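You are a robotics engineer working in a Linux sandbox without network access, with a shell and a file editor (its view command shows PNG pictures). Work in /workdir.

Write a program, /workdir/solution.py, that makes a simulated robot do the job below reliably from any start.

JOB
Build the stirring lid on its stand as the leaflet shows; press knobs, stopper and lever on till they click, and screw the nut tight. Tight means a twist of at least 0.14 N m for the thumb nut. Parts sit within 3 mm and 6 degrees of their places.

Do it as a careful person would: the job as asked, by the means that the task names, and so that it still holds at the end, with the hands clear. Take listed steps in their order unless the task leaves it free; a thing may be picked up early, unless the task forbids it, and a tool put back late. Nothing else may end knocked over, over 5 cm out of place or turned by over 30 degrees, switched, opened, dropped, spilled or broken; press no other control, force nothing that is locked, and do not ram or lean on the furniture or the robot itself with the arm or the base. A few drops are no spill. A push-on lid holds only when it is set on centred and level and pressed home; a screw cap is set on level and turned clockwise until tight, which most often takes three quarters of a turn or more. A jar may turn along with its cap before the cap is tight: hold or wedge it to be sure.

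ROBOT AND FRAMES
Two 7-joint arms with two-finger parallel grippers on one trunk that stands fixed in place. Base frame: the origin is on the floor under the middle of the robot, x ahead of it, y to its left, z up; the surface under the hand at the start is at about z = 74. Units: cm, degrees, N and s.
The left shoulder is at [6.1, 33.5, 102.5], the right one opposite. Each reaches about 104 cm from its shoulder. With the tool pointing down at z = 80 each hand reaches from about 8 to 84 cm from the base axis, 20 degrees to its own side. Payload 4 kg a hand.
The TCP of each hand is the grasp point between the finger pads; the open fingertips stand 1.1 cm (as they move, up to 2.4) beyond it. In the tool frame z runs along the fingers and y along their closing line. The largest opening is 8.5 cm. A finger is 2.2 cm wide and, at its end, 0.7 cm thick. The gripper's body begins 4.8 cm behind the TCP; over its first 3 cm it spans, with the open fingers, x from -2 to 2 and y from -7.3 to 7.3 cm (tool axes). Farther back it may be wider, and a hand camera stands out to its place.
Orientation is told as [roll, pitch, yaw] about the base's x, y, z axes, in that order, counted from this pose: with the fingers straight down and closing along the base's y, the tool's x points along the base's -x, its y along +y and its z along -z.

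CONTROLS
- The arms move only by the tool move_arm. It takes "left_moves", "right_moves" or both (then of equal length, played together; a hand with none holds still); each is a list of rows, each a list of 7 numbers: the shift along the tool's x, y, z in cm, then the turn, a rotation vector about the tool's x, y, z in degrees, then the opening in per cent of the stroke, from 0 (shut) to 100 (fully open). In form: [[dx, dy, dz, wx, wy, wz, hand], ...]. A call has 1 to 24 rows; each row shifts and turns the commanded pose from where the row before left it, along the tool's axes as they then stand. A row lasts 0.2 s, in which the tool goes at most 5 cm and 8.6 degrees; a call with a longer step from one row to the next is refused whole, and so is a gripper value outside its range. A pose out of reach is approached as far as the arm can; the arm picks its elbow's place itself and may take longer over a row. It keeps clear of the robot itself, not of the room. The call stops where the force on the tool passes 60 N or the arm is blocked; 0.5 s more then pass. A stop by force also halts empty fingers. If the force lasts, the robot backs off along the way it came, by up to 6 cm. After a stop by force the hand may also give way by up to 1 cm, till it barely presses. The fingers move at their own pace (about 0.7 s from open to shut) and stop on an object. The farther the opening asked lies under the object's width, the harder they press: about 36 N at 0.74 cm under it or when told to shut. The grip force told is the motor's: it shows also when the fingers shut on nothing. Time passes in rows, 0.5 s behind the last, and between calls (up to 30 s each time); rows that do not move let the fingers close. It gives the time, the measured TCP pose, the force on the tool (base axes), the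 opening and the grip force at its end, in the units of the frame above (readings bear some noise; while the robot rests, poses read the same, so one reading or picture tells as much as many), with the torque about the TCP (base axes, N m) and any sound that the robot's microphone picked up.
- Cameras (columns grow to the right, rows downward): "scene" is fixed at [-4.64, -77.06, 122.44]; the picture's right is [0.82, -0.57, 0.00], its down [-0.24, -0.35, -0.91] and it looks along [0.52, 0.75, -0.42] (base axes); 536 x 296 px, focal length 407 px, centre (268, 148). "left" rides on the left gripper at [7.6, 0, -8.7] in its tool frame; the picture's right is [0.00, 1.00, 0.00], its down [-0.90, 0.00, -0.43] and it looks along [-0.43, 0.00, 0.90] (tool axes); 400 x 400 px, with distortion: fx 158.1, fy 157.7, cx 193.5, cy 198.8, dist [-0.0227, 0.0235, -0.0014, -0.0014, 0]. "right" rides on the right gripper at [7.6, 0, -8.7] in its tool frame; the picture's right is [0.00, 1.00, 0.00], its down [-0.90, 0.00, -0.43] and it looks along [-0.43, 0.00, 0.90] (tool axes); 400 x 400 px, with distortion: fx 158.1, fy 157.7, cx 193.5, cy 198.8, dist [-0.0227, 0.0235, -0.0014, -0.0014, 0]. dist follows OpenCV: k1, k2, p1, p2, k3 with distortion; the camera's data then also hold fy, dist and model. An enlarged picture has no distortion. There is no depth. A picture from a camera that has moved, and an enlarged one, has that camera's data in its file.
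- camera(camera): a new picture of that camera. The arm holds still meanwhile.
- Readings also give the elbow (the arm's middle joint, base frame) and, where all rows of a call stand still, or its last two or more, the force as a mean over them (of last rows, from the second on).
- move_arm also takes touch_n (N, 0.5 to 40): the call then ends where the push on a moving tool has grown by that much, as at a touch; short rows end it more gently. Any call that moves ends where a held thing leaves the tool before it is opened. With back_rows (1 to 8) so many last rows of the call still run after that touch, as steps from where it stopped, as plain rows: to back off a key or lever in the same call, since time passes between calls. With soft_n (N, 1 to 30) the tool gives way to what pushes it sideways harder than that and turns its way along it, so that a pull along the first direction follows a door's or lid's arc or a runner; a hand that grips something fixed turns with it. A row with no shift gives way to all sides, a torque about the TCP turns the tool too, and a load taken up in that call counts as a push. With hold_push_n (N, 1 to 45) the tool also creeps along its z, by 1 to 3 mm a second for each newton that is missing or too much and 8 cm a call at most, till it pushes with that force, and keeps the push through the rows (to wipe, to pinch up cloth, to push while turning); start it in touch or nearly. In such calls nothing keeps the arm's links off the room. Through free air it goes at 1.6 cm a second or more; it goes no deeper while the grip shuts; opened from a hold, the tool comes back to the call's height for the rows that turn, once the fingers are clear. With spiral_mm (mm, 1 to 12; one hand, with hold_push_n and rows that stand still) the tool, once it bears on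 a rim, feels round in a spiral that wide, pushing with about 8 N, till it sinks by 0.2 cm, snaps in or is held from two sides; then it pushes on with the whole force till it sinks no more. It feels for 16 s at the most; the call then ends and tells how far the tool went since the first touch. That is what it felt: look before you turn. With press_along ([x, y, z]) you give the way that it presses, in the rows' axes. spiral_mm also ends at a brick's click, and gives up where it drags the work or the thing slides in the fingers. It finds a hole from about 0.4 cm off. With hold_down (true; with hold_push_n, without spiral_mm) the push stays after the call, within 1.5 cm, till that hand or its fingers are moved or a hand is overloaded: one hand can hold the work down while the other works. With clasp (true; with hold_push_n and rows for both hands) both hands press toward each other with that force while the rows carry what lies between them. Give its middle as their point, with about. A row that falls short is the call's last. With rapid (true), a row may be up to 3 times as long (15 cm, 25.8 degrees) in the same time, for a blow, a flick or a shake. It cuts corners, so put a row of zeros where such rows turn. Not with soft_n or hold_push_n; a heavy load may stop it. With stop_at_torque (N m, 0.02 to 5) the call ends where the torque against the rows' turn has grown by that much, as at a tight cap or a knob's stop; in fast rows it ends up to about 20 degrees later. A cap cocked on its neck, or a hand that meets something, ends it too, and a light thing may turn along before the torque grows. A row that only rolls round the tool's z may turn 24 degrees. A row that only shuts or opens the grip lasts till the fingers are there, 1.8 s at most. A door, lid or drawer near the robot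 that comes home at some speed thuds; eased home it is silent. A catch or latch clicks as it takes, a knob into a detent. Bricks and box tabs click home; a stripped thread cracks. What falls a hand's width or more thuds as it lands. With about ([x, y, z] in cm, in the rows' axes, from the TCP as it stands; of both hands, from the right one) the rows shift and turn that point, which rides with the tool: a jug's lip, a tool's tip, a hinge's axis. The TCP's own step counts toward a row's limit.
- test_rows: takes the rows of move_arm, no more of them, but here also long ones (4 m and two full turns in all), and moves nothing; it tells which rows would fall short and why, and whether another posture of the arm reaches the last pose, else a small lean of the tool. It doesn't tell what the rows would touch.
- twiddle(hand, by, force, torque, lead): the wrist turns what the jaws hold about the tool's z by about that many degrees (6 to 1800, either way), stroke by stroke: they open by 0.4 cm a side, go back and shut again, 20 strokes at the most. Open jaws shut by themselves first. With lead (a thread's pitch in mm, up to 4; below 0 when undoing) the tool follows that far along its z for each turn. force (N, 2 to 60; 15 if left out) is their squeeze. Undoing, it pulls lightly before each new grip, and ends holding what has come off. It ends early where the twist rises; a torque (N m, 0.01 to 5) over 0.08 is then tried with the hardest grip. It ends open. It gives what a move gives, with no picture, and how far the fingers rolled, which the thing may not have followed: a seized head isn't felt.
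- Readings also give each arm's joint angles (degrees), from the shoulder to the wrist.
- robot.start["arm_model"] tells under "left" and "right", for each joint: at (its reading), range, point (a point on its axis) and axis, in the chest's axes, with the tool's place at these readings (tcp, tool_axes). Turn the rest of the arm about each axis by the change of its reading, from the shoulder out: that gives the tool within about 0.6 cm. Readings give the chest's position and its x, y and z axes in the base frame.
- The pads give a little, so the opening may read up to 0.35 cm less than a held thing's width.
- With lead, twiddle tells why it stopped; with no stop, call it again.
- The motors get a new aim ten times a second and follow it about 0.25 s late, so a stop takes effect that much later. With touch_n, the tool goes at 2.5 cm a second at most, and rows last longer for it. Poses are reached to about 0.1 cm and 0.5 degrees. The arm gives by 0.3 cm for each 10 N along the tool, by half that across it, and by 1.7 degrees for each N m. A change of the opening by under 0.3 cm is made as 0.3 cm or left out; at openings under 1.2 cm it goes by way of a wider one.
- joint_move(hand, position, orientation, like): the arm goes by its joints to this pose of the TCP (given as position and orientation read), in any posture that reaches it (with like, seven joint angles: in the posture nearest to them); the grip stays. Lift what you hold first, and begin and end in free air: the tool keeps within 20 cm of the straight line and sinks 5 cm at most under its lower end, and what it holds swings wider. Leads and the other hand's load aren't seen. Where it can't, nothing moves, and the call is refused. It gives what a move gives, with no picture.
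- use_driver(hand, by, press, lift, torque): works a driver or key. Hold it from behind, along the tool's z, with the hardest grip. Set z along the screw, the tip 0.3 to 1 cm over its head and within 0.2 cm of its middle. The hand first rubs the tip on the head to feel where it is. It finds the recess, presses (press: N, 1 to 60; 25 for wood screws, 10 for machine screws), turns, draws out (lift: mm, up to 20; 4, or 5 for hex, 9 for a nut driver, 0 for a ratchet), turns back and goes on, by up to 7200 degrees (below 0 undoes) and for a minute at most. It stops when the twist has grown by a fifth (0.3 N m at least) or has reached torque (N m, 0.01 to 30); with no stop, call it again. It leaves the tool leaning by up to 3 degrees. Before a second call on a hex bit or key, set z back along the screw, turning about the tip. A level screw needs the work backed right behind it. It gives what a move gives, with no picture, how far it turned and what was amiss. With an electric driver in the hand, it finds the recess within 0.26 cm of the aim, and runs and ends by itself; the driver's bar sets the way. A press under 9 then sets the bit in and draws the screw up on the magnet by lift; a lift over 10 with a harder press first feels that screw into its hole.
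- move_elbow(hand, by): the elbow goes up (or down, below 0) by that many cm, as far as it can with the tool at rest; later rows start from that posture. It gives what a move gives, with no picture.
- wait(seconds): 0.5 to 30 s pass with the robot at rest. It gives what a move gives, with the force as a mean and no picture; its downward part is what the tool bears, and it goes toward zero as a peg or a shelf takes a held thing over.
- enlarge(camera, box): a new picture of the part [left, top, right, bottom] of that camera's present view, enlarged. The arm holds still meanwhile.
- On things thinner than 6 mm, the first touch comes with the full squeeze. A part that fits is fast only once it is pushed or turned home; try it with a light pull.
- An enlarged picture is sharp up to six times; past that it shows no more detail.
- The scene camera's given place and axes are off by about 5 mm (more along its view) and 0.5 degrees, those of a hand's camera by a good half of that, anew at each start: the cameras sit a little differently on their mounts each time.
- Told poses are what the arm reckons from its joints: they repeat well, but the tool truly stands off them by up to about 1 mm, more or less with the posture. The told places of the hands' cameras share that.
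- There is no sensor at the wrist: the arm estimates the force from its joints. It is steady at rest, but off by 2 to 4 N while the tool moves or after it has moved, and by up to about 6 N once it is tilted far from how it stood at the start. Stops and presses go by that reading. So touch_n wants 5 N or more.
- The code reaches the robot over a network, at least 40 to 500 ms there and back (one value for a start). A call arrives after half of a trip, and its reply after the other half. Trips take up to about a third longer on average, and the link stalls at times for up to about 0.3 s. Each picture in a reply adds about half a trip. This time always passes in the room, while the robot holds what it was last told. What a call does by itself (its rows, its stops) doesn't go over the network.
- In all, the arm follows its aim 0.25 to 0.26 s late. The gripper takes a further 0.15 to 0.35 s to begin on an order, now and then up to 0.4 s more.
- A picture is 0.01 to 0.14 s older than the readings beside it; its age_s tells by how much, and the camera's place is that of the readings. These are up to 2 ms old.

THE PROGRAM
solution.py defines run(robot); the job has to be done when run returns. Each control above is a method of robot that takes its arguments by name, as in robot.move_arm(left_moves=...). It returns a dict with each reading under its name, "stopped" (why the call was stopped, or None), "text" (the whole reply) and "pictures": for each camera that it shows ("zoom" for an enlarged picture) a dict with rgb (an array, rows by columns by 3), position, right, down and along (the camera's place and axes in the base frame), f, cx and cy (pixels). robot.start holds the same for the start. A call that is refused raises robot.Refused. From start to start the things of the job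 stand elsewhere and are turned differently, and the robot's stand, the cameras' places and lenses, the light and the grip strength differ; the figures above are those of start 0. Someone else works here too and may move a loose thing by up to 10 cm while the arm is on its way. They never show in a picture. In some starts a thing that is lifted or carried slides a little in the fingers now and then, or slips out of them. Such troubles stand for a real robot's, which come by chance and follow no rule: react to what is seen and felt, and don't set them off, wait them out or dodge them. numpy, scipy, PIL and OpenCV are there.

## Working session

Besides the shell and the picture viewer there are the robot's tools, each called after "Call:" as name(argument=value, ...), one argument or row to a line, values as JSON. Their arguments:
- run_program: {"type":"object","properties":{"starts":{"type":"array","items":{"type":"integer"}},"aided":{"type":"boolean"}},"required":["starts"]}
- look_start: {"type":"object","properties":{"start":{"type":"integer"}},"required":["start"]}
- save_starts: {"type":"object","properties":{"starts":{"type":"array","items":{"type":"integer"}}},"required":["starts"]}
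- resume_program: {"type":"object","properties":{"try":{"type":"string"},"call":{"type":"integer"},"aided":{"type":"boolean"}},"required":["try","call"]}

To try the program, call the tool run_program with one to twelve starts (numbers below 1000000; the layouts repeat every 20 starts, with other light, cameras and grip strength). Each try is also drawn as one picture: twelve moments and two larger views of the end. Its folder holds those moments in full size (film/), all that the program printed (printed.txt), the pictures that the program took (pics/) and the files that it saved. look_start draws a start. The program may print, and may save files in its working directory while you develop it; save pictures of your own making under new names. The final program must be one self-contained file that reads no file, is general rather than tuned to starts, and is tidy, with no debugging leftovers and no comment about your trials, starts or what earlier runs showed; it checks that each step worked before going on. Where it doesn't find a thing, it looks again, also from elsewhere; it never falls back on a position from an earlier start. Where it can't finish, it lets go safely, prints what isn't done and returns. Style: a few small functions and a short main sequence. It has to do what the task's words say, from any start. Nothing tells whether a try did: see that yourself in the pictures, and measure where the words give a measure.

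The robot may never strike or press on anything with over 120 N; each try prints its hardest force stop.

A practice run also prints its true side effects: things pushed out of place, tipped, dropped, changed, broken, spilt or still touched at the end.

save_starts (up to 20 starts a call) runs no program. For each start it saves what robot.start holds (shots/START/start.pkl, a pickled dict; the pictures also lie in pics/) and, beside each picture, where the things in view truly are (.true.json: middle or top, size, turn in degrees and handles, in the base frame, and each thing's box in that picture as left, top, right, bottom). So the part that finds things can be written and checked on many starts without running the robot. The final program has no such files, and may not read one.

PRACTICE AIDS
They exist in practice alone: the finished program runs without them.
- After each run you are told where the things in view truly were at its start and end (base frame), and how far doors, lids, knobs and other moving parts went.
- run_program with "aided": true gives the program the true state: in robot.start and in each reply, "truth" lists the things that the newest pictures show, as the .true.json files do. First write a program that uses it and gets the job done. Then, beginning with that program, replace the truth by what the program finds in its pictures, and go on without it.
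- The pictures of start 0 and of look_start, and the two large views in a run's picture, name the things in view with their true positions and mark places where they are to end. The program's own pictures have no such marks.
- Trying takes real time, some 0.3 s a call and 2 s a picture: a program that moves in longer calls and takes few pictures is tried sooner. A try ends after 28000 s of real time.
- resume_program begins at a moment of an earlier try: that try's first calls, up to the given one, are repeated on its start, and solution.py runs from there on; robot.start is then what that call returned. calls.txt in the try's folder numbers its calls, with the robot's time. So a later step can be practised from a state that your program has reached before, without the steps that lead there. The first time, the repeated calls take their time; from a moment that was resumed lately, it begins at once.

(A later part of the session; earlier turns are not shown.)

Call:
run_program(
  starts=[79,80,81,82,83,84,85,86,87,88],
)

```text
start 79: the program ran to its end; ended at 1560 s after 950 calls; force stops 0; side effects: none; picture: runs/063_start79/film.png
truly, at the start (base frame, cm): stirring paddle middle [52.3, 15.9, 81.9], turned -88.0 degrees; pouring lid middle [37.4, 25.0, 76.6], turned -35.0 degrees; spout shutter middle [42.5, -19.7, 76.4], turned -117.0 degrees; short spring middle [45.3, -25.8, 75.8], turned 57.0 degrees; link frame middle [51.9, 26.7, 76.3], turned -88.0 degrees; shaft seal middle [33.2, -25.5, 75.6], turned 19.0 degrees; long spring middle [39.6, -23.8, 76.1], turned -7.0 degrees; thrust washer middle [47.4, -17.7, 76.1], turned -90.0 degrees; drive bar middle [52.4, -20.0, 75.7], turned -90.0 degrees; clamp knob middle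 [36.0, -14.6, 75.9], turned 39.0 degrees; clamp knob middle [47.8, -21.0, 75.9], turned 89.0 degrees; clamp knob middle [49.1, -25.9, 75.9], turned -138.0 degrees; clamp knob middle [36.4, -35.2, 75.9], turned -19.0 degrees; vent stopper middle [34.0, -19.5, 75.8], turned 126.0 degrees; thumb lever middle [52.4, -31.0, 76.7], turned -90.0 degrees; thumb nut middle [33.1, -31.4, 76.0], turned -180.0 degrees
truly, at the end (base frame, cm): stirring paddle middle [47.9, -1.0, 81.8], turned -89.0 degrees; pouring lid middle [47.9, -3.7, 82.9], turned -89.0 degrees; spout shutter middle [47.7, 3.0, 84.5], turned -89.0 degrees; short spring middle [48.1, -10.2, 84.0], turned 34.0 degrees; link frame middle [47.7, -1.3, 85.4], turned -89.0 degrees; shaft seal middle [47.8, -1.1, 84.0], turned 88.0 degrees; long spring middle [47.8, -1.1, 85.3], turned -33.0 degrees; thrust washer middle [47.8, -1.1, 86.4], turned -13.0 degrees; drive bar middle [47.8, -1.1, 87.1], turned -88.0 degrees; clamp knob middle [43.9, 1.8, 83.8], turned -153.0 degrees; clamp knob middle [51.7, -4.0, 83.8], turned 83.0 degrees; clamp knob middle [51.5, 2.0, 83.8], turned 136.0 degrees; clamp knob middle [44.1, -4.2, 83.8], turned 109.0 degrees; vent stopper middle [51.4, -1.0, 83.9], turned 129.0 degrees; thumb lever middle [48.1, -8.2, 84.3], turned -87.0 degrees; thumb nut middle [47.8, -1.1, 88.5], turned 77.0 degrees

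start 80: the program ran to its end; ended at 1891 s after 938 calls; force stops 0; side effects: none; picture: runs/063_start80/film.png
truly, at the start (base frame, cm): stirring paddle middle [52.0, 27.0, 81.9], turned -90.0 degrees; pouring lid middle [37.8, 28.7, 76.6], turned -100.0 degrees; spout shutter middle [47.4, -17.9, 76.4], turned -90.0 degrees; short spring middle [39.4, -18.8, 75.8], turned -166.0 degrees; link frame middle [52.0, 37.8, 76.3], turned -90.0 degrees; shaft seal middle [41.9, -12.7, 75.6], turned -90.0 degrees; long spring middle [45.9, -24.2, 76.1], turned -135.0 degrees; thrust washer middle [47.4, -12.7, 76.1], turned -90.0 degrees; drive bar middle [53.4, -13.2, 75.7], turned -123.0 degrees; clamp knob middle [34.9, -7.1, 75.0], turned 96.0 degrees; clamp knob middle [42.4, -16.4, 75.9], turned 35.0 degrees; clamp knob middle [36.4, -23.1, 76.2], turned -90.0 degrees; clamp knob middle [31.2, -29.6, 74.7], turned 162.0 degrees; vent stopper middle [52.4, -36.7, 74.7], turned -90.0 degrees; thumb lever middle [52.4, -26.0, 76.7], turned -90.0 degrees; thumb nut middle [34.9, -17.4, 76.0], turned -65.0 degrees
truly, at the end (base frame, cm): stirring paddle middle [47.9, 4.1, 81.7], turned -89.0 degrees; pouring lid middle [47.9, 1.4, 82.9], turned -90.0 degrees; spout shutter middle [47.9, 8.2, 84.5], turned -91.0 degrees; short spring middle [47.8, -5.2, 84.0], turned 173.0 degrees; link frame middle [47.9, 3.8, 85.4], turned -90.0 degrees; shaft seal middle [47.9, 4.1, 84.0], turned -121.0 degrees; long spring middle [47.8, 4.1, 85.3], turned -127.0 degrees; thrust washer middle [47.9, 4.1, 86.4], turned -126.0 degrees; drive bar middle [47.9, 4.1, 87.1], turned -90.0 degrees; clamp knob middle [51.7, 1.1, 83.8], turned 101.0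 degrees; clamp knob middle [44.1, 7.1, 83.8], turned 89.0 degrees; clamp knob middle [51.7, 7.1, 83.8], turned -135.0 degrees; clamp knob middle [44.1, 1.1, 83.8], turned -46.0 degrees; vent stopper middle [51.5, 4.1, 83.9], turned 101.0 degrees; thumb lever middle [47.9, -3.0, 84.3], turned -90.0 degrees; thumb nut middle [47.9, 4.1, 88.5], turned -40.0 degrees

start 81: the program ran to its end; ended at 1511 s after 923 calls; force stops 0; side effects: none; picture: runs/063_start81/film.png
truly, at the start (base frame, cm): stirring paddle middle [56.9, 26.1, 81.9], turned -91.0 degrees; pouring lid middle [45.2, 34.4, 76.6], turned 99.0 degrees; spout shutter middle [52.4, -12.9, 76.4], turned -90.0 degrees; short spring middle [44.7, -17.7, 75.8], turned 149.0 degrees; link frame middle [57.1, 36.9, 76.3], turned -91.0 degrees; shaft seal middle [43.2, -26.3, 75.6], turned 99.0 degrees; long spring middle [44.4, -13.9, 76.1], turned -135.0 degrees; thrust washer middle [52.4, -7.7, 76.1], turned -90.0 degrees; drive bar middle [57.4, -10.0, 75.7], turned -90.0 degrees; clamp knob middle [47.8, -25.4, 75.9], turned -26.0 degrees; clamp knob middle [50.9, -20.4, 75.9], turned 111.0 degrees; clamp knob middle [41.4, -18.1, 76.2], turned -90.0 degrees; clamp knob middle [38.4, -25.5, 75.9], turned -174.0 degrees; vent stopper middle [38.6, -7.1, 75.8], turned 81.0 degrees; thumb lever middle [57.4, -21.0, 76.7], turned -90.0 degrees; thumb nut middle [47.2, -7.3, 76.0], turned -41.0 degrees
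truly, at the end (base frame, cm): stirring paddle middle [52.9, 9.0, 81.8], turned -90.0 degrees; pouring lid middle [53.0, 6.3, 82.9], turned -90.0 degrees; spout shutter middle [52.9, 13.0, 84.5], turned -89.0 degrees; short spring middle [53.0, -0.2, 84.0], turned 145.0 degrees; link frame middle [52.9, 8.7, 85.4], turned -90.0 degrees; shaft seal middle [52.9, 8.9, 84.0], turned 78.0 degrees; long spring middle [52.9, 8.9, 85.3], turned -130.0 degrees; thrust washer middle [53.0, 8.9, 86.4], turned -23.0 degrees; drive bar middle [53.0, 8.9, 87.1], turned -90.0 degrees; clamp knob middle [49.1, 11.9, 83.8], turned -137.0 degrees; clamp knob middle [56.8, 5.9, 83.8], turned -136.0 degrees; clamp knob middle [49.2, 5.9, 83.8], turned -86.0 degrees; clamp knob middle [56.7, 11.9, 83.8], turned 158.0 degrees; vent stopper middle [56.5, 8.9, 83.9], turned -118.0 degrees; thumb lever middle [53.0, 1.8, 84.3], turned -90.0 degrees; thumb nut middle [52.9, 8.9, 88.5], turned -38.0 degrees
Trying again, as the knob is not where it was.

start 82: the program ran to its end; ended at 1741 s after 1037 calls; force stops 0; side effects: none; picture: runs/063_start82/film.png
truly, at the start (base frame, cm): stirring paddle middle [55.6, 35.1, 81.9], turned -89.0 degrees; pouring lid middle [43.5, 40.2, 76.6], turned -89.0 degrees; spout shutter middle [52.4, -2.9, 76.4], turned -90.0 degrees; short spring middle [50.0, -10.7, 75.8], turned -61.0 degrees; link frame middle [55.3, 45.9, 76.3], turned -89.0 degrees; shaft seal middle [46.9, 2.3, 75.6], turned -90.0 degrees; long spring middle [45.0, -5.2, 76.1], turned 76.0 degrees; thrust washer middle [52.4, 2.3, 76.1], turned -90.0 degrees; drive bar middle [57.4, 0.0, 75.7], turned -90.0 degrees; clamp knob middle [46.7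, 6.5, 75.0], turned -27.0 degrees; clamp knob middle [41.4, -2.9, 76.2], turned -90.0 degrees; clamp knob middle [41.7, -11.4, 75.9], turned -3.0 degrees; clamp knob middle [35.5, -14.1, 74.7], turned -139.0 degrees; vent stopper middle [53.8, -12.6, 75.8], turned -46.0 degrees; thumb lever middle [57.4, -11.0, 76.7], turned -90.0 degrees; thumb nut middle [46.9, -13.3, 76.0], turned -90.0 degrees
truly, at the end (base frame, cm): stirring paddle middle [52.8, 19.0, 81.8], turned -90.0 degrees; pouring lid middle [52.8, 16.4, 82.9], turned -90.0 degrees; spout shutter middle [52.8, 23.1, 84.5], turned -90.0 degrees; short spring middle [52.9, 9.9, 84.0], turned -49.0 degrees; link frame middle [52.8, 18.8, 85.4], turned -89.0 degrees; shaft seal middle [52.8, 19.1, 84.0], turned -77.0 degrees; long spring middle [52.7, 19.1, 85.3], turned 90.0 degrees; thrust washer middle [52.8, 19.1, 86.4], turned -100.0 degrees; drive bar middle [52.7, 19.1, 87.1], turned -89.0 degrees; clamp knob middle [56.6, 16.0, 83.8], turned -158.0 degrees; clamp knob middle [56.6, 22.0, 83.8], turned -120.0 degrees; clamp knob middle [49.0, 16.0, 83.8], turned 175.0 degrees; clamp knob middle [49.0, 22.0, 83.8], turned 50.0 degrees; vent stopper middle [56.4, 19.0, 83.9], turned -102.0 degrees; thumb lever middle [52.9, 11.9, 84.3], turned -89.0 degrees; thumb nut middle [52.7, 19.0, 88.5], turned -68.0 degrees

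start 83: the program ran to its end; ended at 1787 s after 1103 calls; force stops 0; side effects: none; picture: runs/063_start83/film.png
truly, at the start (base frame, cm): stirring paddle middle [50.3, 24.7, 81.9], turned -87.0 degrees; pouring lid middle [35.6, 21.1, 76.6], turned -174.0 degrees; spout shutter middle [47.8, -23.2, 76.4], turned 14.0 degrees; short spring middle [48.7, -19.5, 75.8], turned -133.0 degrees; link frame middle [49.8, 35.5, 76.3], turned -87.0 degrees; shaft seal middle [33.2, -16.4, 75.6], turned -96.0 degrees; long spring middle [43.1, -16.7, 76.1], turned -179.0 degrees; thrust washer middle [47.4, -12.7, 76.1], turned -90.0 degrees; drive bar middle [52.4, -15.0, 75.7], turned -90.0 degrees; clamp knob middle [36.2, -21.9, 75.9], turned 3.0 degrees; clamp knob middle [47.9, -16.4, 75.9], turned -5.0 degrees; clamp knob middle [38.1, -26.8, 75.9], turned -64.0 degrees; clamp knob middle [40.4, -10.7, 75.9], turned -83.0 degrees; vent stopper middle [38.6, -31.6, 75.8], turned 154.0 degrees; thumb lever middle [52.4, -26.0, 76.7], turned -90.0 degrees; thumb nut middle [45.7, -32.7, 75.4], turned 176.0 degrees
truly, at the end (base frame, cm): stirring paddle middle [47.9, 3.9, 81.8], turned -89.0 degrees; pouring lid middle [47.8, 1.3, 82.9], turned -90.0 degrees; spout shutter middle [47.8, 8.0, 84.5], turned 90.0 degrees; short spring middle [47.8, -5.2, 84.0], turned -121.0 degrees; link frame middle [47.8, 3.7, 85.4], turned -90.0 degrees; shaft seal middle [47.8, 3.9, 84.0], turned -67.0 degrees; long spring middle [47.8, 3.9, 85.3], turned -169.0 degrees; thrust washer middle [47.8, 3.8, 86.4], turned -7.0 degrees; drive bar middle [47.8, 3.8, 87.1], turned -88.0 degrees; clamp knob middle [51.6, 6.9, 83.8], turned 80.0 degrees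; clamp knob middle [44.0, 6.9, 83.8], turned -170.0 degrees; clamp knob middle [44.0, 0.9, 83.8], turned 40.0 degrees; clamp knob middle [51.6, 0.9, 83.8], turned 172.0 degrees; vent stopper middle [51.4, 3.9, 83.9], turned 162.0 degrees; thumb lever middle [47.9, -3.2, 84.3], turned -89.0 degrees; thumb nut middle [47.8, 3.9, 88.5], turned -161.0 degrees

start 84: the program ran to its end; ended at 2052 s after 1064 calls; force stops 0; side effects: none; picture: runs/063_start84/film.png
truly, at the start (base frame, cm): stirring paddle middle [51.4, 21.2, 81.9], turned -86.0 degrees; pouring lid middle [37.8, 30.1, 76.6], turned -5.0 degrees; spout shutter middle [47.9, -19.2, 76.4], turned 31.0 degrees; short spring middle [45.1, -24.2, 75.8], turned -45.0 degrees; link frame middle [50.6, 31.9, 76.3], turned -86.0 degrees; shaft seal middle [34.0, -33.5, 74.4], turned 14.0 degrees; long spring middle [39.6, -16.0, 76.1], turned 162.0 degrees; thrust washer middle [47.4, -12.7, 76.1], turned -90.0 degrees; drive bar middle [52.4, -15.0, 75.7], turned -90.0 degrees; clamp knob middle [40.8, -11.1, 75.9], turned 22.0 degrees; clamp knob middle [36.5, -19.3, 75.9], turned -82.0 degrees; clamp knob middle [48.7, -23.9, 75.9], turned 90.0 degrees; clamp knob middle [36.4, -21.8, 75.9], turned 168.0 degrees; vent stopper middle [58.7, -30.5, 74.6], turned 41.0 degrees; thumb lever middle [52.4, -26.0, 76.7], turned -90.0 degrees; thumb nut middle [28.4, -24.8, 74.8], turned 80.0 degrees
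truly, at the end (base frame, cm): stirring paddle middle [47.9, 4.0, 81.8], turned -89.0 degrees; pouring lid middle [47.8, 1.4, 82.9], turned -90.0 degrees; spout shutter middle [47.8, 8.2, 84.5], turned 90.0 degrees; short spring middle [47.7, -5.1, 84.0], turned -38.0 degrees; link frame middle [47.8, 3.9, 85.4], turned -90.0 degrees; shaft seal middle [47.8, 4.1, 84.0], turned 90.0 degrees; long spring middle [47.7, 4.1, 85.3], turned -174.0 degrees; thrust washer middle [47.8, 4.1, 86.4], turned -7.0 degrees; drive bar middle [47.8, 4.1, 87.1], turned -90.0 degrees; clamp knob middle [44.0, 7.1, 83.8], turned 179.0 degrees; clamp knob middle [51.6, 1.1, 83.8], turned -160.0 degrees; clamp knob middle [51.6, 7.1, 83.8], turned 103.0 degrees; clamp knob middle [44.0, 1.1, 83.8], turned -121.0 degrees; vent stopper middle [51.4, 4.1, 83.9], turned 66.0 degrees; thumb lever middle [47.9, -3.0, 84.3], turned -89.0 degrees; thumb nut middle [47.8, 4.1, 88.5], turned -144.0 degrees

start 85: the program ran to its end; ended at 1758 s after 974 calls; force stops 0; side effects: none; picture: runs/063_start85/film.png
truly, at the start (base frame, cm): stirring paddle middle [46.2, 28.8, 81.9], turned -89.0 degrees; pouring lid middle [30.4, 32.2, 76.6], turned 96.0 degrees; spout shutter middle [40.0, -13.5, 76.4], turned -94.0 degrees; short spring middle [36.9, -18.1, 75.8], turned -90.0 degrees; link frame middle [46.0, 39.6, 76.3], turned -89.0 degrees; shaft seal middle [26.9, -4.3, 74.4], turned 52.0 degrees; long spring middle [47.6, -15.4, 76.1], turned 69.0 degrees; thrust washer middle [42.4, -7.7, 76.1], turned -90.0 degrees; drive bar middle [47.4, -10.0, 75.7], turned -90.0 degrees; clamp knob middle [30.3, -11.2, 75.9], turned 103.0 degrees; clamp knob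 middle [33.5, -11.6, 75.9], turned -89.0 degrees; clamp knob middle [32.9, -19.6, 75.9], turned -72.0 degrees; clamp knob middle [38.4, -4.9, 75.9], turned 48.0 degrees; vent stopper middle [37.5, -25.9, 75.8], turned 36.0 degrees; thumb lever middle [47.4, -21.0, 76.7], turned -90.0 degrees; thumb nut middle [31.8, -24.8, 76.0], turned 107.0 degrees
truly, at the end (base frame, cm): stirring paddle middle [42.9, 9.0, 81.8], turned -89.0 degrees; pouring lid middle [42.8, 6.4, 82.9], turned -90.0 degrees; spout shutter middle [42.9, 13.1, 84.6], turned -90.0 degrees; short spring middle [42.9, -0.2, 84.0], turned -103.0 degrees; link frame middle [42.9, 8.7, 85.4], turned -90.0 degrees; shaft seal middle [42.8, 9.0, 84.0], turned 130.0 degrees; long spring middle [42.9, 9.0, 85.3], turned 176.0 degrees; thrust washer middle [42.8, 9.0, 86.4], turned -38.0 degrees; drive bar middle [42.8, 9.0, 87.1], turned -88.0 degrees; clamp knob middle [46.6, 6.0, 83.8], turned 66.0 degrees; clamp knob middle [46.6, 12.0, 83.8], turned -143.0 degrees; clamp knob middle [39.0, 6.0, 83.8], turned 142.0 degrees; clamp knob middle [39.0, 12.0, 83.8], turned -100.0 degrees; vent stopper middle [46.4, 9.0, 83.9], turned 88.0 degrees; thumb lever middle [42.8, 1.9, 84.3], turned -90.0 degrees; thumb nut middle [42.8, 9.0, 88.5], turned -100.0 degrees

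start 86: the program ran to its end; ended at 1913 s after 966 calls; force stops 0; side effects: none; picture: runs/063_start86/film.png
truly, at the start (base frame, cm): stirring paddle middle [50.7, 23.7, 81.9], turned -92.0 degrees; pouring lid middle [38.0, 30.6, 76.6], turned 77.0 degrees; spout shutter middle [47.6, -21.2, 76.4], turned -143.0 degrees; short spring middle [48.0, -16.4, 75.8], turned 55.0 degrees; link frame middle [51.0, 34.5, 76.3], turned -92.0 degrees; shaft seal middle [53.2, -32.5, 74.4], turned 171.0 degrees; long spring middle [43.2, -26.2, 76.1], turned 118.0 degrees; thrust washer middle [47.4, -12.7, 76.1], turned -90.0 degrees; drive bar middle [52.4, -15.0, 75.7], turned -90.0 degrees; clamp knob middle [33.9, -13.1, 75.9], turned -51.0 degrees; clamp knob middle [36.4, -17.9, 76.2], turned -90.0 degrees; clamp knob middle [40.5, -17.8, 75.9], turned -36.0 degrees; clamp knob middle [36.4, -28.3, 76.2], turned -90.0 degrees; vent stopper middle [36.8, -33.1, 74.6], turned 8.0 degrees; thumb lever middle [52.4, -26.0, 76.7], turned -90.0 degrees; thumb nut middle [31.7, -18.7, 75.4], turned 83.0 degrees
truly, at the end (base frame, cm): stirring paddle middle [47.8, 4.1, 81.8], turned -89.0 degrees; pouring lid middle [47.8, 1.4, 82.9], turned -89.0 degrees; spout shutter middle [47.7, 8.2, 84.6], turned -88.0 degrees; short spring middle [47.9, -5.1, 84.0], turned 97.0 degrees; link frame middle [47.7, 3.9, 85.4], turned -89.0 degrees; shaft seal middle [47.8, 4.1, 84.0], turned 132.0 degrees; long spring middle [47.8, 4.1, 85.3], turned 169.0 degrees; thrust washer middle [47.7, 4.1, 86.4], turned 10.0 degrees; drive bar middle [47.7, 4.1, 87.1], turned -89.0 degrees; clamp knob middle [43.9, 7.0, 83.8], turned -164.0 degrees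; clamp knob middle [51.5, 7.2, 83.8], turned -88.0 degrees; clamp knob middle [44.1, 1.0, 83.8], turned -90.0 degrees; clamp knob middle [51.7, 1.2, 83.8], turned -161.0 degrees; vent stopper middle [51.4, 4.2, 83.9], turned -26.0 degrees; thumb lever middle [47.9, -3.0, 84.3], turned -89.0 degrees; thumb nut middle [47.8, 4.1, 88.5], turned -180.0 degrees

start 87: the program ran to its end; ended at 2191 s after 1107 calls; force stops 0; side effects: none; picture: runs/063_start87/film.png
truly, at the start (base frame, cm): stirring paddle middle [49.4, 23.7, 81.9], turned -96.0 degrees; pouring lid middle [35.2, 26.1, 76.6], turned 100.0 degrees; spout shutter middle [45.8, -18.8, 76.4], turned -169.0 degrees; short spring middle [44.0, -23.9, 75.8], turned -177.0 degrees; link frame middle [50.5, 34.5, 76.3], turned -96.0 degrees; shaft seal middle [39.4, -11.5, 75.6], turned -4.0 degrees; long spring middle [40.0, -21.7, 76.1], turned 99.0 degrees; thrust washer middle [47.4, -12.7, 76.1], turned -90.0 degrees; drive bar middle [52.4, -15.0, 75.7], turned -90.0 degrees; clamp knob middle [53.2, -32.7, 74.7], turned -55.0 degrees; clamp knob middle [47.1, -23.9, 75.9], turned 8.0 degrees; clamp knob middle [37.1, -26.1, 75.9], turned -28.0 degrees; clamp knob middle [42.8, -12.6, 75.9], turned -7.0 degrees; vent stopper middle [47.4, -28.3, 76.3], turned -90.0 degrees; thumb lever middle [52.4, -26.0, 76.7], turned -90.0 degrees; thumb nut middle [30.7, -26.5, 75.2], turned -89.0 degrees
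truly, at the end (base frame, cm): stirring paddle middle [47.9, 3.9, 81.8], turned -89.0 degrees; pouring lid middle [48.0, 1.2, 82.9], turned -90.0 degrees; spout shutter middle [47.9, 7.9, 84.5], turned -90.0 degrees; short spring middle [47.9, -5.3, 84.0], turned -151.0 degrees; link frame middle [47.9, 3.6, 85.4], turned -90.0 degrees; shaft seal middle [47.9, 3.8, 84.0], turned -48.0 degrees; long spring middle [47.9, 3.8, 85.3], turned 147.0 degrees; thrust washer middle [47.9, 3.8, 86.4], turned -60.0 degrees; drive bar middle [47.9, 3.8, 87.1], turned -91.0 degrees; clamp knob middle [51.8, 0.9, 83.8], turned -79.0 degrees; clamp knob middle [44.2, 0.9, 83.8], turned -146.0 degrees; clamp knob middle [44.2, 6.9, 83.8], turned -124.0 degrees; clamp knob middle [51.8, 6.9, 83.8], turned 137.0 degrees; vent stopper middle [51.6, 3.9, 83.9], turned -66.0 degrees; thumb lever middle [47.9, -3.2, 84.3], turned -91.0 degrees; thumb nut middle [47.9, 3.8, 88.5], turned -2.0 degrees
Trying again, as the lid slipped in the fingers.

start 88: the program ran to its end; ended at 1924 s after 1079 calls; force stops 0; side effects: none; picture: runs/063_start88/film.png
truly, at the start (base frame, cm): stirring paddle middle [50.8, 26.2, 81.9], turned -91.0 degrees; pouring lid middle [37.6, 29.9, 76.6], turned 112.0 degrees; spout shutter middle [47.4, -17.9, 76.4], turned -90.0 degrees; short spring middle [37.6, -21.1, 75.8], turned 11.0 degrees; link frame middle [51.0, 37.0, 76.3], turned -91.0 degrees; shaft seal middle [41.9, -12.7, 75.6], turned -90.0 degrees; long spring middle [45.4, -24.5, 76.1], turned -25.0 degrees; thrust washer middle [47.4, -12.7, 76.1], turned -90.0 degrees; drive bar middle [52.0, -18.0, 75.7], turned -112.0 degrees; clamp knob middle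 [30.8, -28.7, 74.7], turned -91.0 degrees; clamp knob middle [36.4, -17.9, 76.2], turned -90.0 degrees; clamp knob middle [37.9, -24.4, 75.9], turned -81.0 degrees; clamp knob middle [34.7, -21.3, 75.9], turned -74.0 degrees; vent stopper middle [38.0, -9.6, 75.8], turned 30.0 degrees; thumb lever middle [52.4, -26.0, 76.7], turned -90.0 degrees; thumb nut middle [38.6, -29.6, 76.0], turned 85.0 degrees
truly, at the end (base frame, cm): stirring paddle middle [47.9, 4.0, 81.8], turned -89.0 degrees; pouring lid middle [47.9, 1.3, 82.9], turned -90.0 degrees; spout shutter middle [47.9, 8.1, 84.5], turned -90.0 degrees; short spring middle [47.9, -5.2, 84.0], turned 11.0 degrees; link frame middle [47.9, 3.7, 85.4], turned -90.0 degrees; shaft seal middle [48.0, 4.0, 84.0], turned -135.0 degrees; long spring middle [47.9, 4.0, 85.3], turned -21.0 degrees; thrust washer middle [48.0, 3.9, 86.4], turned 19.0 degrees; drive bar middle [47.9, 3.9, 87.1], turned -91.0 degrees; clamp knob middle [51.8, 6.9, 83.8], turned -38.0 degrees; clamp knob middle [51.7, 0.9, 83.8], turned -57.0 degrees; clamp knob middle [44.1, 1.0, 83.8], turned -86.0 degrees; clamp knob middle [44.2, 7.0, 83.8], turned 127.0 degrees; vent stopper middle [51.6, 3.9, 83.9], turned -120.0 degrees; thumb lever middle [48.0, -3.1, 84.3], turned -89.0 degrees; thumb nut middle [47.9, 3.9, 88.5], turned 96.0 degrees
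```

Call:
run_program(
  starts=[109,110,111,112,113,114,115,116,117,118],
)

```text
start 109: the program ran to its end; ended at 2045 s after 996 calls; force stops 0; side effects: none; picture: runs/064_start109/film.png
truly, at the start (base frame, cm): stirring paddle middle [51.9, 36.1, 81.9], turned -91.0 degrees; pouring lid middle [36.2, 37.2, 76.6], turned -106.0 degrees; spout shutter middle [47.4, -7.9, 76.4], turned -90.0 degrees; short spring middle [39.9, -14.7, 75.8], turned -62.0 degrees; link frame middle [52.1, 46.9, 76.3], turned -91.0 degrees; shaft seal middle [51.1, -23.6, 74.4], turned -67.0 degrees; long spring middle [52.6, -10.2, 76.1], turned 55.0 degrees; thrust washer middle [47.4, -2.7, 76.1], turned -90.0 degrees; drive bar middle [52.4, -5.0, 75.7], turned -90.0 degrees; clamp knob middle [35.3, 2.8, 74.7], turned 100.0 degrees; clamp knob middle [46.5, -12.4, 75.9], turned -77.0 degrees; clamp knob middle [40.0, -10.8, 75.9], turned -85.0 degrees; clamp knob middle [30.8, -13.1, 74.7], turned 116.0 degrees; vent stopper middle [47.4, -18.3, 76.3], turned -90.0 degrees; thumb lever middle [52.4, -16.0, 76.7], turned -90.0 degrees; thumb nut middle [31.7, -7.0, 75.4], turned 152.0 degrees
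truly, at the end (base frame, cm): stirring paddle middle [47.9, 14.0, 81.8], turned -89.0 degrees; pouring lid middle [47.8, 11.3, 82.9], turned -89.0 degrees; spout shutter middle [47.7, 18.0, 84.5], turned -89.0 degrees; short spring middle [48.0, 4.8, 84.0], turned -40.0 degrees; link frame middle [47.8, 13.7, 85.4], turned -89.0 degrees; shaft seal middle [47.8, 13.9, 84.0], turned 1.0 degrees; long spring middle [47.8, 14.0, 85.3], turned 124.0 degrees; thrust washer middle [47.8, 13.9, 86.4], turned -35.0 degrees; drive bar middle [47.8, 13.9, 87.1], turned -89.0 degrees; clamp knob middle [44.1, 10.9, 83.8], turned 97.0 degrees; clamp knob middle [44.0, 16.9, 83.8], turned -108.0 degrees; clamp knob middle [51.7, 11.0, 83.8], turned -26.0 degrees; clamp knob middle [51.6, 17.0, 83.8], turned -49.0 degrees; vent stopper middle [51.4, 14.0, 83.9], turned -15.0 degrees; thumb lever middle [47.9, 6.9, 84.3], turned -90.0 degrees; thumb nut middle [47.8, 13.9, 88.5], turned -108.0 degrees

start 110: the program ran to its end; ended at 1972 s after 1010 calls; force stops 0; side effects: none; picture: runs/064_start110/film.png
truly, at the start (base frame, cm): stirring paddle middle [50.7, 26.5, 81.9], turned -85.0 degrees; pouring lid middle [36.0, 34.6, 76.6], turned 69.0 degrees; spout shutter middle [47.4, -12.9, 76.4], turned -90.0 degrees; short spring middle [45.7, -20.5, 75.8], turned -60.0 degrees; link frame middle [49.8, 37.3, 76.3], turned -85.0 degrees; shaft seal middle [37.4, -6.0, 75.6], turned -145.0 degrees; long spring middle [42.3, -15.3, 76.1], turned -14.0 degrees; thrust washer middle [47.4, -7.7, 76.1], turned -90.0 degrees; drive bar middle [52.4, -10.0, 75.7], turned -90.0 degrees; clamp knob middle [29.1, -12.8, 74.7], turned 106.0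 degrees; clamp knob middle [42.0, -19.5, 75.9], turned 23.0 degrees; clamp knob middle [36.4, -18.1, 76.2], turned -90.0 degrees; clamp knob middle [31.0, -15.2, 74.7], turned 164.0 degrees; vent stopper middle [33.2, -21.5, 75.8], turned -136.0 degrees; thumb lever middle [52.4, -21.0, 76.7], turned -90.0 degrees; thumb nut middle [43.3, -24.8, 76.0], turned 32.0 degrees
truly, at the end (base frame, cm): stirring paddle middle [47.9, 9.0, 81.7], turned -90.0 degrees; pouring lid middle [47.9, 6.4, 82.9], turned -91.0 degrees; spout shutter middle [48.0, 13.1, 84.5], turned -91.0 degrees; short spring middle [47.8, -0.1, 84.0], turned 17.0 degrees; link frame middle [48.0, 8.8, 85.4], turned -91.0 degrees; shaft seal middle [47.9, 9.0, 84.0], turned -158.0 degrees; long spring middle [47.9, 9.0, 85.3], turned 86.0 degrees; thrust washer middle [47.9, 9.0, 86.4], turned -24.0 degrees; drive bar middle [47.9, 9.0, 87.1], turned -91.0 degrees; clamp knob middle [51.8, 12.0, 83.8], turned -132.0 degrees; clamp knob middle [44.1, 6.1, 83.8], turned 144.0 degrees; clamp knob middle [51.7, 6.0, 83.8], turned -66.0 degrees; clamp knob middle [44.2, 12.1, 83.8], turned -177.0 degrees; vent stopper middle [51.5, 9.0, 83.9], turned 169.0 degrees; thumb lever middle [47.8, 1.9, 84.3], turned -91.0 degrees; thumb nut middle [47.9, 9.0, 88.5], turned 32.0 degrees

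start 111: the program ran to its end; ended at 1891 s after 1011 calls; force stops 0; side effects: none; picture: runs/064_start111/film.png
truly, at the start (base frame, cm): stirring paddle middle [54.1, 29.3, 81.9], turned -86.0 degrees; pouring lid middle [41.7, 33.8, 76.6], turned -86.0 degrees; spout shutter middle [52.4, -12.9, 76.4], turned -90.0 degrees; short spring middle [45.6, -8.0, 75.8], turned 65.0 degrees; link frame middle [53.3, 40.1, 76.3], turned -86.0 degrees; shaft seal middle [39.8, -3.8, 75.0], turned -90.0 degrees; long spring middle [46.9, -19.4, 76.1], turned 166.0 degrees; thrust washer middle [52.4, -7.7, 76.1], turned -90.0 degrees; drive bar middle [57.7, -12.5, 75.7], turned 67.0 degrees; clamp knob middle [40.4, -19.5, 75.9], turned -47.0 degrees; clamp knob middle [41.4, -12.9, 76.2], turned -90.0 degrees; clamp knob middle [52.0, -18.3, 75.9], turned -1.0 degrees; clamp knob middle [40.0, -27.2, 75.0], turned -112.0 degrees; vent stopper middle [44.7, -24.3, 75.8], turned -49.0 degrees; thumb lever middle [57.4, -21.0, 76.7], turned -90.0 degrees; thumb nut middle [33.5, -9.2, 74.8], turned -177.0 degrees
truly, at the end (base frame, cm): stirring paddle middle [52.9, 9.1, 81.8], turned -89.0 degrees; pouring lid middle [52.9, 6.4, 82.9], turned -90.0 degrees; spout shutter middle [52.9, 13.1, 84.5], turned -90.0 degrees; short spring middle [52.8, -0.1, 84.0], turned 74.0 degrees; link frame middle [52.9, 8.8, 85.4], turned -91.0 degrees; shaft seal middle [53.0, 9.1, 84.0], turned -148.0 degrees; long spring middle [53.0, 9.1, 85.3], turned -151.0 degrees; thrust washer middle [53.0, 9.1, 86.4], turned -50.0 degrees; drive bar middle [53.0, 9.1, 87.1], turned 89.0 degrees; clamp knob middle [49.1, 6.1, 83.8], turned 144.0 degrees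; clamp knob middle [56.7, 6.1, 83.8], turned -160.0 degrees; clamp knob middle [49.1, 12.1, 83.8], turned 117.0 degrees; clamp knob middle [56.7, 12.1, 83.8], turned 160.0 degrees; vent stopper middle [56.5, 9.1, 83.9], turned -159.0 degrees; thumb lever middle [52.9, 2.0, 84.3], turned -91.0 degrees; thumb nut middle [53.0, 9.1, 88.5], turned 100.0 degrees
Trying again, as the stopper slipped in the fingers.

start 112: the program ran to its end; ended at 1585 s after 892 calls; force stops 0; side effects: none; picture: runs/064_start112/film.png
truly, at the start (base frame, cm): stirring paddle middle [46.0, 28.4, 81.9], turned -88.0 degrees; pouring lid middle [31.5, 32.9, 76.6], turned -62.0 degrees; spout shutter middle [42.4, -12.9, 76.4], turned -90.0 degrees; short spring middle [42.6, -18.5, 75.8], turned -134.0 degrees; link frame middle [45.5, 39.2, 76.3], turned -88.0 degrees; shaft seal middle [32.0, -3.8, 74.9], turned -166.0 degrees; long spring middle [36.9, -12.9, 76.1], turned -90.0 degrees; thrust washer middle [42.4, -7.7, 76.1], turned -90.0 degrees; drive bar middle [47.4, -10.0, 75.7], turned -90.0 degrees; clamp knob middle [31.4, -7.7, 76.2], turned -90.0 degrees; clamp knob middle [31.4, -12.9, 76.2], turned -90.0 degrees; clamp knob middle [33.9, -15.8, 75.9], turned -55.0 degrees; clamp knob middle [43.6, -25.0, 75.9], turned 122.0 degrees; vent stopper middle [29.0, -17.9, 75.8], turned -78.0 degrees; thumb lever middle [47.4, -21.0, 76.7], turned -90.0 degrees; thumb nut middle [30.5, -25.5, 76.0], turned 31.0 degrees
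truly, at the end (base frame, cm): stirring paddle middle [42.9, 8.9, 81.8], turned -89.0 degrees; pouring lid middle [42.8, 6.3, 82.9], turned -90.0 degrees; spout shutter middle [42.9, 13.0, 84.5], turned -90.0 degrees; short spring middle [42.8, -0.3, 84.0], turned -127.0 degrees; link frame middle [42.9, 8.7, 85.4], turned -90.0 degrees; shaft seal middle [42.8, 8.9, 84.0], turned -79.0 degrees; long spring middle [42.8, 8.9, 85.3], turned -46.0 degrees; thrust washer middle [42.8, 8.9, 86.4], turned -22.0 degrees; drive bar middle [42.9, 8.9, 87.1], turned -90.0 degrees; clamp knob middle [46.6, 11.9, 83.8], turned -112.0 degrees; clamp knob middle [46.6, 5.9, 83.8], turned -86.0 degrees; clamp knob middle [39.0, 5.9, 83.8], turned 167.0 degrees; clamp knob middle [39.0, 11.9, 83.8], turned -164.0 degrees; vent stopper middle [46.4, 8.9, 83.9], turned 177.0 degrees; thumb lever middle [42.8, 1.8, 84.3], turned -90.0 degrees; thumb nut middle [42.9, 8.9, 88.5], turned 31.0 degrees

start 113: the program ran to its end; ended at 1901 s after 1064 calls; force stops 0; side effects: none; picture: runs/064_start113/film.png
truly, at the start (base frame, cm): stirring paddle middle [52.8, 34.6, 81.9], turned -96.0 degrees; pouring lid middle [39.6, 36.1, 76.6], turned -176.0 degrees; spout shutter middle [52.4, -7.9, 76.4], turned -90.0 degrees; short spring middle [42.9, -14.2, 75.8], turned -121.0 degrees; link frame middle [53.9, 45.4, 76.3], turned -96.0 degrees; shaft seal middle [37.1, -7.1, 75.0], turned -91.0 degrees; long spring middle [54.2, -12.3, 76.1], turned 89.0 degrees; thrust washer middle [52.4, -2.7, 76.1], turned -90.0 degrees; drive bar middle [57.4, -5.0, 75.7], turned -90.0 degrees; clamp knob middle [36.7, 1.2, 75.0], turned 137.0 degrees; clamp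 knob middle [43.4, -10.0, 75.9], turned -60.0 degrees; clamp knob middle [50.1, -13.3, 75.9], turned 20.0 degrees; clamp knob middle [47.3, -0.1, 75.9], turned -29.0 degrees; vent stopper middle [50.3, -22.5, 74.6], turned -114.0 degrees; thumb lever middle [57.4, -16.0, 76.7], turned -90.0 degrees; thumb nut middle [36.8, -20.9, 75.4], turned -107.0 degrees
truly, at the end (base frame, cm): stirring paddle middle [52.9, 14.1, 81.8], turned -89.0 degrees; pouring lid middle [52.8, 11.4, 82.9], turned -90.0 degrees; spout shutter middle [52.9, 18.1, 84.5], turned -90.0 degrees; short spring middle [52.8, 4.8, 84.0], turned -78.0 degrees; link frame middle [52.8, 13.8, 85.4], turned -90.0 degrees; shaft seal middle [52.8, 14.1, 84.0], turned 127.0 degrees; long spring middle [52.8, 14.1, 85.3], turned 119.0 degrees; thrust washer middle [52.9, 14.1, 86.4], turned -13.0 degrees; drive bar middle [52.9, 14.1, 87.1], turned -91.0 degrees; clamp knob middle [56.6, 11.0, 83.8], turned -104.0 degrees; clamp knob middle [56.7, 17.0, 83.8], turned -83.0 degrees; clamp knob middle [49.1, 17.1, 83.8], turned -159.0 degrees; clamp knob middle [49.0, 11.1, 83.8], turned 158.0 degrees; vent stopper middle [56.4, 14.0, 83.9], turned -124.0 degrees; thumb lever middle [52.8, 7.0, 84.3], turned -91.0 degrees; thumb nut middle [52.9, 14.1, 88.5], turned 130.0 degrees
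Trying again, as the seal slipped in the fingers.

start 114: the program ran to its end; ended at 2107 s after 1255 calls; force stops 0; side effects: none; picture: runs/064_start114/film.png
truly, at the start (base frame, cm): stirring paddle middle [45.4, 30.7, 81.9], turned -86.0 degrees; pouring lid middle [29.7, 33.0, 76.6], turned -177.0 degrees; spout shutter middle [42.4, -12.9, 76.4], turned -90.0 degrees; short spring middle [32.7, -20.5, 75.8], turned -163.0 degrees; link frame middle [44.8, 41.5, 76.3], turned -86.0 degrees; shaft seal middle [29.8, -27.0, 74.9], turned 176.0 degrees; long spring middle [36.9, -12.9, 76.1], turned -90.0 degrees; thrust washer middle [42.4, -7.7, 76.1], turned -90.0 degrees; drive bar middle [47.4, -10.0, 75.7], turned -90.0 degrees; clamp knob middle [39.4, -30.7, 74.7], turned -21.0 degrees; clamp knob middle [41.3, -18.2, 75.9], turned 125.0 degrees; clamp knob middle [33.4, -17.7, 75.9], turned 156.0 degrees; clamp knob middle [27.0, -19.7, 75.0], turned -67.0 degrees; vent stopper middle [26.9, -14.4, 74.6], turned -87.0 degrees; thumb lever middle [47.2, -18.9, 76.1], turned 174.0 degrees; thumb nut middle [35.4, -24.2, 76.0], turned 126.0 degrees
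truly, at the end (base frame, cm): stirring paddle middle [42.8, 9.0, 81.8], turned -89.0 degrees; pouring lid middle [42.8, 6.3, 82.9], turned -90.0 degrees; spout shutter middle [42.7, 13.1, 84.5], turned -90.0 degrees; short spring middle [42.7, -0.2, 84.0], turned -76.0 degrees; link frame middle [42.7, 8.8, 85.4], turned -90.0 degrees; shaft seal middle [42.8, 9.0, 84.0], turned -102.0 degrees; long spring middle [42.8, 9.0, 85.3], turned -79.0 degrees; thrust washer middle [42.8, 9.0, 86.4], turned -35.0 degrees; drive bar middle [42.7, 9.0, 87.1], turned -89.0 degrees; clamp knob middle [39.0, 6.0, 83.8], turned 12.0 degrees; clamp knob middle [46.6, 12.0, 83.8], turned 151.0 degrees; clamp knob middle [39.0, 12.0, 83.8], turned 168.0 degrees; clamp knob middle [46.6, 6.0, 83.8], turned -167.0 degrees; vent stopper middle [46.4, 9.0, 83.9], turned -64.0 degrees; thumb lever middle [42.8, 1.9, 84.3], turned -91.0 degrees; thumb nut middle [42.8, 9.0, 88.5], turned -161.0 degrees
Trying again, as the short spring is not seen on its seat.

start 115: the program ran to its end; ended at 2124 s after 1027 calls; force stops 0; side effects: none; picture: runs/064_start115/film.png
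truly, at the start (base frame, cm): stirring paddle middle [51.5, 28.9, 81.9], turned -81.0 degrees; pouring lid middle [37.2, 30.2, 76.6], turned 70.0 degrees; spout shutter middle [47.4, -17.9, 76.4], turned -90.0 degrees; short spring middle [44.4, -21.2, 75.8], turned -96.0 degrees; link frame middle [49.8, 39.5, 76.3], turned -81.0 degrees; shaft seal middle [32.4, -9.6, 74.9], turned -104.0 degrees; long spring middle [40.1, -26.0, 76.1], turned -150.0 degrees; thrust washer middle [47.4, -12.7, 76.1], turned -90.0 degrees; drive bar middle [52.4, -15.0, 75.7], turned -90.0 degrees; clamp knob middle [39.4, -5.2, 74.7], turned -60.0 degrees; clamp knob middle [41.6, -14.8, 75.9], turned -88.0 degrees; clamp knob middle [40.1, -20.0, 75.9], turned -79.0 degrees; clamp knob middle [35.0, -15.0, 75.9], turned -23.0 degrees; vent stopper middle [47.3, -30.9, 75.8], turned 179.0 degrees; thumb lever middle [52.4, -26.0, 76.7], turned -90.0 degrees; thumb nut middle [44.7, -27.1, 76.0], turned 71.0 degrees
truly, at the end (base frame, cm): stirring paddle middle [47.9, 4.0, 81.8], turned -89.0 degrees; pouring lid middle [47.9, 1.3, 82.9], turned -90.0 degrees; spout shutter middle [47.9, 8.0, 84.5], turned -90.0 degrees; short spring middle [47.9, -5.2, 84.0], turned -143.0 degrees; link frame middle [48.0, 3.7, 85.4], turned -90.0 degrees; shaft seal middle [47.9, 4.0, 84.0], turned 129.0 degrees; long spring middle [47.8, 4.0, 85.3], turned -159.0 degrees; thrust washer middle [47.9, 4.0, 86.4], turned 21.0 degrees; drive bar middle [47.9, 4.0, 87.1], turned -91.0 degrees; clamp knob middle [44.1, 7.0, 83.8], turned -85.0 degrees; clamp knob middle [51.7, 7.0, 83.8], turned 149.0 degrees; clamp knob middle [44.1, 1.0, 83.8], turned -179.0 degrees; clamp knob middle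 [51.7, 1.0, 83.8], turned -136.0 degrees; vent stopper middle [51.5, 4.0, 83.9], turned 179.0 degrees; thumb lever middle [47.9, -3.1, 84.3], turned -91.0 degrees; thumb nut middle [47.8, 4.0, 88.5], turned 85.0 degrees

start 116: the program ran to its end; ended at 2536 s after 2190 calls; force stops 0; side effects: sl lever on the floor; picture: runs/064_start116/film.png
truly, at the start (base frame, cm): stirring paddle middle [46.2, 27.0, 81.9], turned -95.0 degrees; pouring lid middle [32.7, 35.9, 76.6], turned -64.0 degrees; spout shutter middle [42.4, -12.9, 76.4], turned -90.0 degrees; short spring middle [32.4, -21.2, 75.8], turned -142.0 degrees; link frame middle [47.1, 37.8, 76.3], turned -95.0 degrees; shaft seal middle [37.3, -5.0, 75.6], turned -5.0 degrees; long spring middle [39.0, -13.5, 76.1], turned -91.0 degrees; thrust washer middle [42.4, -7.7, 76.1], turned -90.0 degrees; drive bar middle [47.4, -10.0, 75.7], turned -90.0 degrees; clamp knob middle [24.2, -12.4, 74.7], turned -152.0 degrees; clamp knob middle [39.9, -18.6, 75.9], turned 11.0 degrees; clamp knob middle [34.0, -18.2, 75.9], turned 69.0 degrees; clamp knob middle [35.4, -28.4, 74.7], turned -115.0 degrees; vent stopper middle [38.4, -28.3, 74.6], turned -19.0 degrees; thumb lever middle [48.2, -18.0, 76.1], turned -33.0 degrees; thumb nut middle [28.0, -21.4, 76.0], turned -76.0 degrees
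truly, at the end (base frame, cm): stirring paddle middle [42.9, 9.0, 81.8], turned -90.0 degrees; pouring lid middle [42.8, 6.5, 82.9], turned -89.0 degrees; spout shutter middle [42.7, 13.2, 84.5], turned -90.0 degrees; short spring middle [42.9, 0.0, 84.0], turned -120.0 degrees; link frame middle [47.2, 37.8, 76.3], turned -95.0 degrees; shaft seal middle [37.3, -5.0, 75.6], turned -5.0 degrees; long spring middle [39.0, -13.5, 76.1], turned -91.0 degrees; thrust washer middle [42.4, -7.7, 76.1], turned -90.0 degrees; drive bar middle [47.4, -10.0, 75.7], turned -90.0 degrees; clamp knob middle [46.6, 6.1, 83.8], turned -98.0 degrees; clamp knob middle [39.0, 12.1, 83.8], turned -167.0 degrees; clamp knob middle [46.6, 12.1, 83.8], turned 172.0 degrees; clamp knob middle [39.0, 6.1, 83.8], turned 106.0 degrees; vent stopper middle [46.4, 9.1, 83.9], turned 110.0 degrees; thumb lever middle [40.3, 16.8, 0.9], turned 178.0 degrees; thumb nut middle [28.0, -21.4, 76.0], turned -76.0 degrees
Trying again, as the lever slipped in the fingers.
Trying again, as the lever is not to be seen.
Trying again, as the lever is not to be seen.
Trying again, as the lever is not to be seen.
Trying again, as the lever is not to be seen.
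Trying again, as the lever is not to be seen.
Trying again, as the lever is not to be seen.
Trying again, as the lever is not to be seen.
Stopped, as the lever does not get to its place. Not fitted: lever, seal, long spring, link frame, washer, drive bar, thumb nut.

start 117: the program ran to its end; ended at 2285 s after 1069 calls; force stops 0; side effects: none; picture: runs/064_start117/film.png
truly, at the start (base frame, cm): stirring paddle middle [46.4, 25.7, 81.9], turned -90.0 degrees; pouring lid middle [35.9, 29.7, 76.6], turned 81.0 degrees; spout shutter middle [42.4, -12.9, 76.4], turned -90.0 degrees; short spring middle [41.6, -22.0, 75.8], turned -163.0 degrees; link frame middle [46.5, 36.5, 76.3], turned -90.0 degrees; shaft seal middle [36.9, -7.7, 75.6], turned -90.0 degrees; long spring middle [40.4, -17.9, 76.1], turned -175.0 degrees; thrust washer middle [42.4, -7.7, 76.1], turned -90.0 degrees; drive bar middle [47.4, -10.0, 75.7], turned -90.0 degrees; clamp knob middle [26.3, -8.9, 75.0], turned -149.0 degrees; clamp knob middle [34.0, -14.2, 75.9], turned 177.0 degrees; clamp knob middle [44.2, -16.8, 75.9], turned -77.0 degrees; clamp knob middle [31.2, -30.4, 74.7], turned 178.0 degrees; vent stopper middle [32.7, -7.8, 75.8], turned -80.0 degrees; thumb lever middle [47.4, -21.0, 76.7], turned -90.0 degrees; thumb nut middle [23.9, -11.1, 74.8], turned -130.0 degrees
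truly, at the end (base frame, cm): stirring paddle middle [42.9, 9.0, 81.7], turned -89.0 degrees; pouring lid middle [42.9, 6.4, 82.9], turned -90.0 degrees; spout shutter middle [43.0, 13.1, 84.5], turned -90.0 degrees; short spring middle [43.0, -0.1, 84.0], turned -144.0 degrees; link frame middle [42.9, 8.8, 85.4], turned -90.0 degrees; shaft seal middle [42.9, 9.0, 84.0], turned -124.0 degrees; long spring middle [42.9, 9.0, 85.3], turned -176.0 degrees; thrust washer middle [42.9, 9.0, 86.4], turned -34.0 degrees; drive bar middle [42.9, 9.1, 87.1], turned -90.0 degrees; clamp knob middle [39.1, 6.0, 83.8], turned -57.0 degrees; clamp knob middle [46.7, 6.0, 83.8], turned 122.0 degrees; clamp knob middle [46.7, 12.0, 83.8], turned 43.0 degrees; clamp knob middle [39.1, 12.0, 83.8], turned 119.0 degrees; vent stopper middle [46.5, 9.0, 83.9], turned 44.0 degrees; thumb lever middle [43.0, 1.9, 84.3], turned -89.0 degrees; thumb nut middle [42.9, 9.0, 88.5], turned 124.0 degrees

start 118: the program ran to its end; ended at 1749 s after 1027 calls; force stops 0; side effects: none; picture: runs/064_start118/film.png
truly, at the start (base frame, cm): stirring paddle middle [54.6, 30.3, 81.9], turned -81.0 degrees; pouring lid middle [41.9, 33.8, 76.6], turned -81.0 degrees; spout shutter middle [53.4, -13.5, 76.4], turned 174.0 degrees; link frame middle [53.0, 41.0, 76.3], turned -81.0 degrees; shaft seal middle [53.0, -25.9, 75.6], turned 7.0 degrees; long spring middle [42.9, -8.4, 76.1], turned 89.0 degrees; thrust washer middle [52.4, -7.7, 76.1], turned -90.0 degrees; drive bar middle [57.4, -10.0, 75.7], turned -90.0 degrees; clamp knob middle [41.8, -2.2, 75.0], turned 90.0 degrees; clamp knob middle [41.4, -12.9, 76.2], turned -90.0 degrees; clamp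 knob middle [49.1, -21.4, 75.9], turned 172.0 degrees; clamp knob middle [36.5, -20.3, 75.0], turned -143.0 degrees; vent stopper middle [60.9, -10.3, 74.6], turned -17.0 degrees; thumb lever middle [57.4, -21.0, 76.7], turned -90.0 degrees; thumb nut middle [33.5, -25.5, 74.8], turned 75.0 degrees; small parts board middle [48.9, -15.5, 75.2], turned -90.0 degrees
truly, at the end (base frame, cm): stirring paddle middle [52.8, 9.1, 81.8], turned -89.0 degrees; pouring lid middle [52.8, 6.5, 82.9], turned -90.0 degrees; spout shutter middle [52.9, 13.2, 84.5], turned 90.0 degrees; link frame middle [52.8, 8.9, 85.4], turned -90.0 degrees; shaft seal middle [52.8, 9.1, 84.0], turned -56.0 degrees; long spring middle [52.8, 9.1, 85.3], turned 113.0 degrees; thrust washer middle [52.8, 9.1, 86.4], turned -38.0 degrees; drive bar middle [52.8, 9.1, 87.1], turned -89.0 degrees; clamp knob middle [49.0, 12.1, 83.8], turned 176.0 degrees; clamp knob middle [56.6, 12.1, 83.8], turned -114.0 degrees; clamp knob middle [49.0, 6.1, 83.8], turned -152.0 degrees; clamp knob middle [56.6, 6.1, 83.8], turned -49.0 degrees; vent stopper middle [56.4, 9.1, 83.9], turned -122.0 degrees; thumb lever middle [52.8, 2.0, 84.3], turned -91.0 degrees; thumb nut middle [52.7, 9.1, 88.5], turned -82.0 degrees; paddle board middle [46.4, 34.1, 75.6], turned -81.0 degrees
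Trying again, as the lid is not seen on its seat.
```

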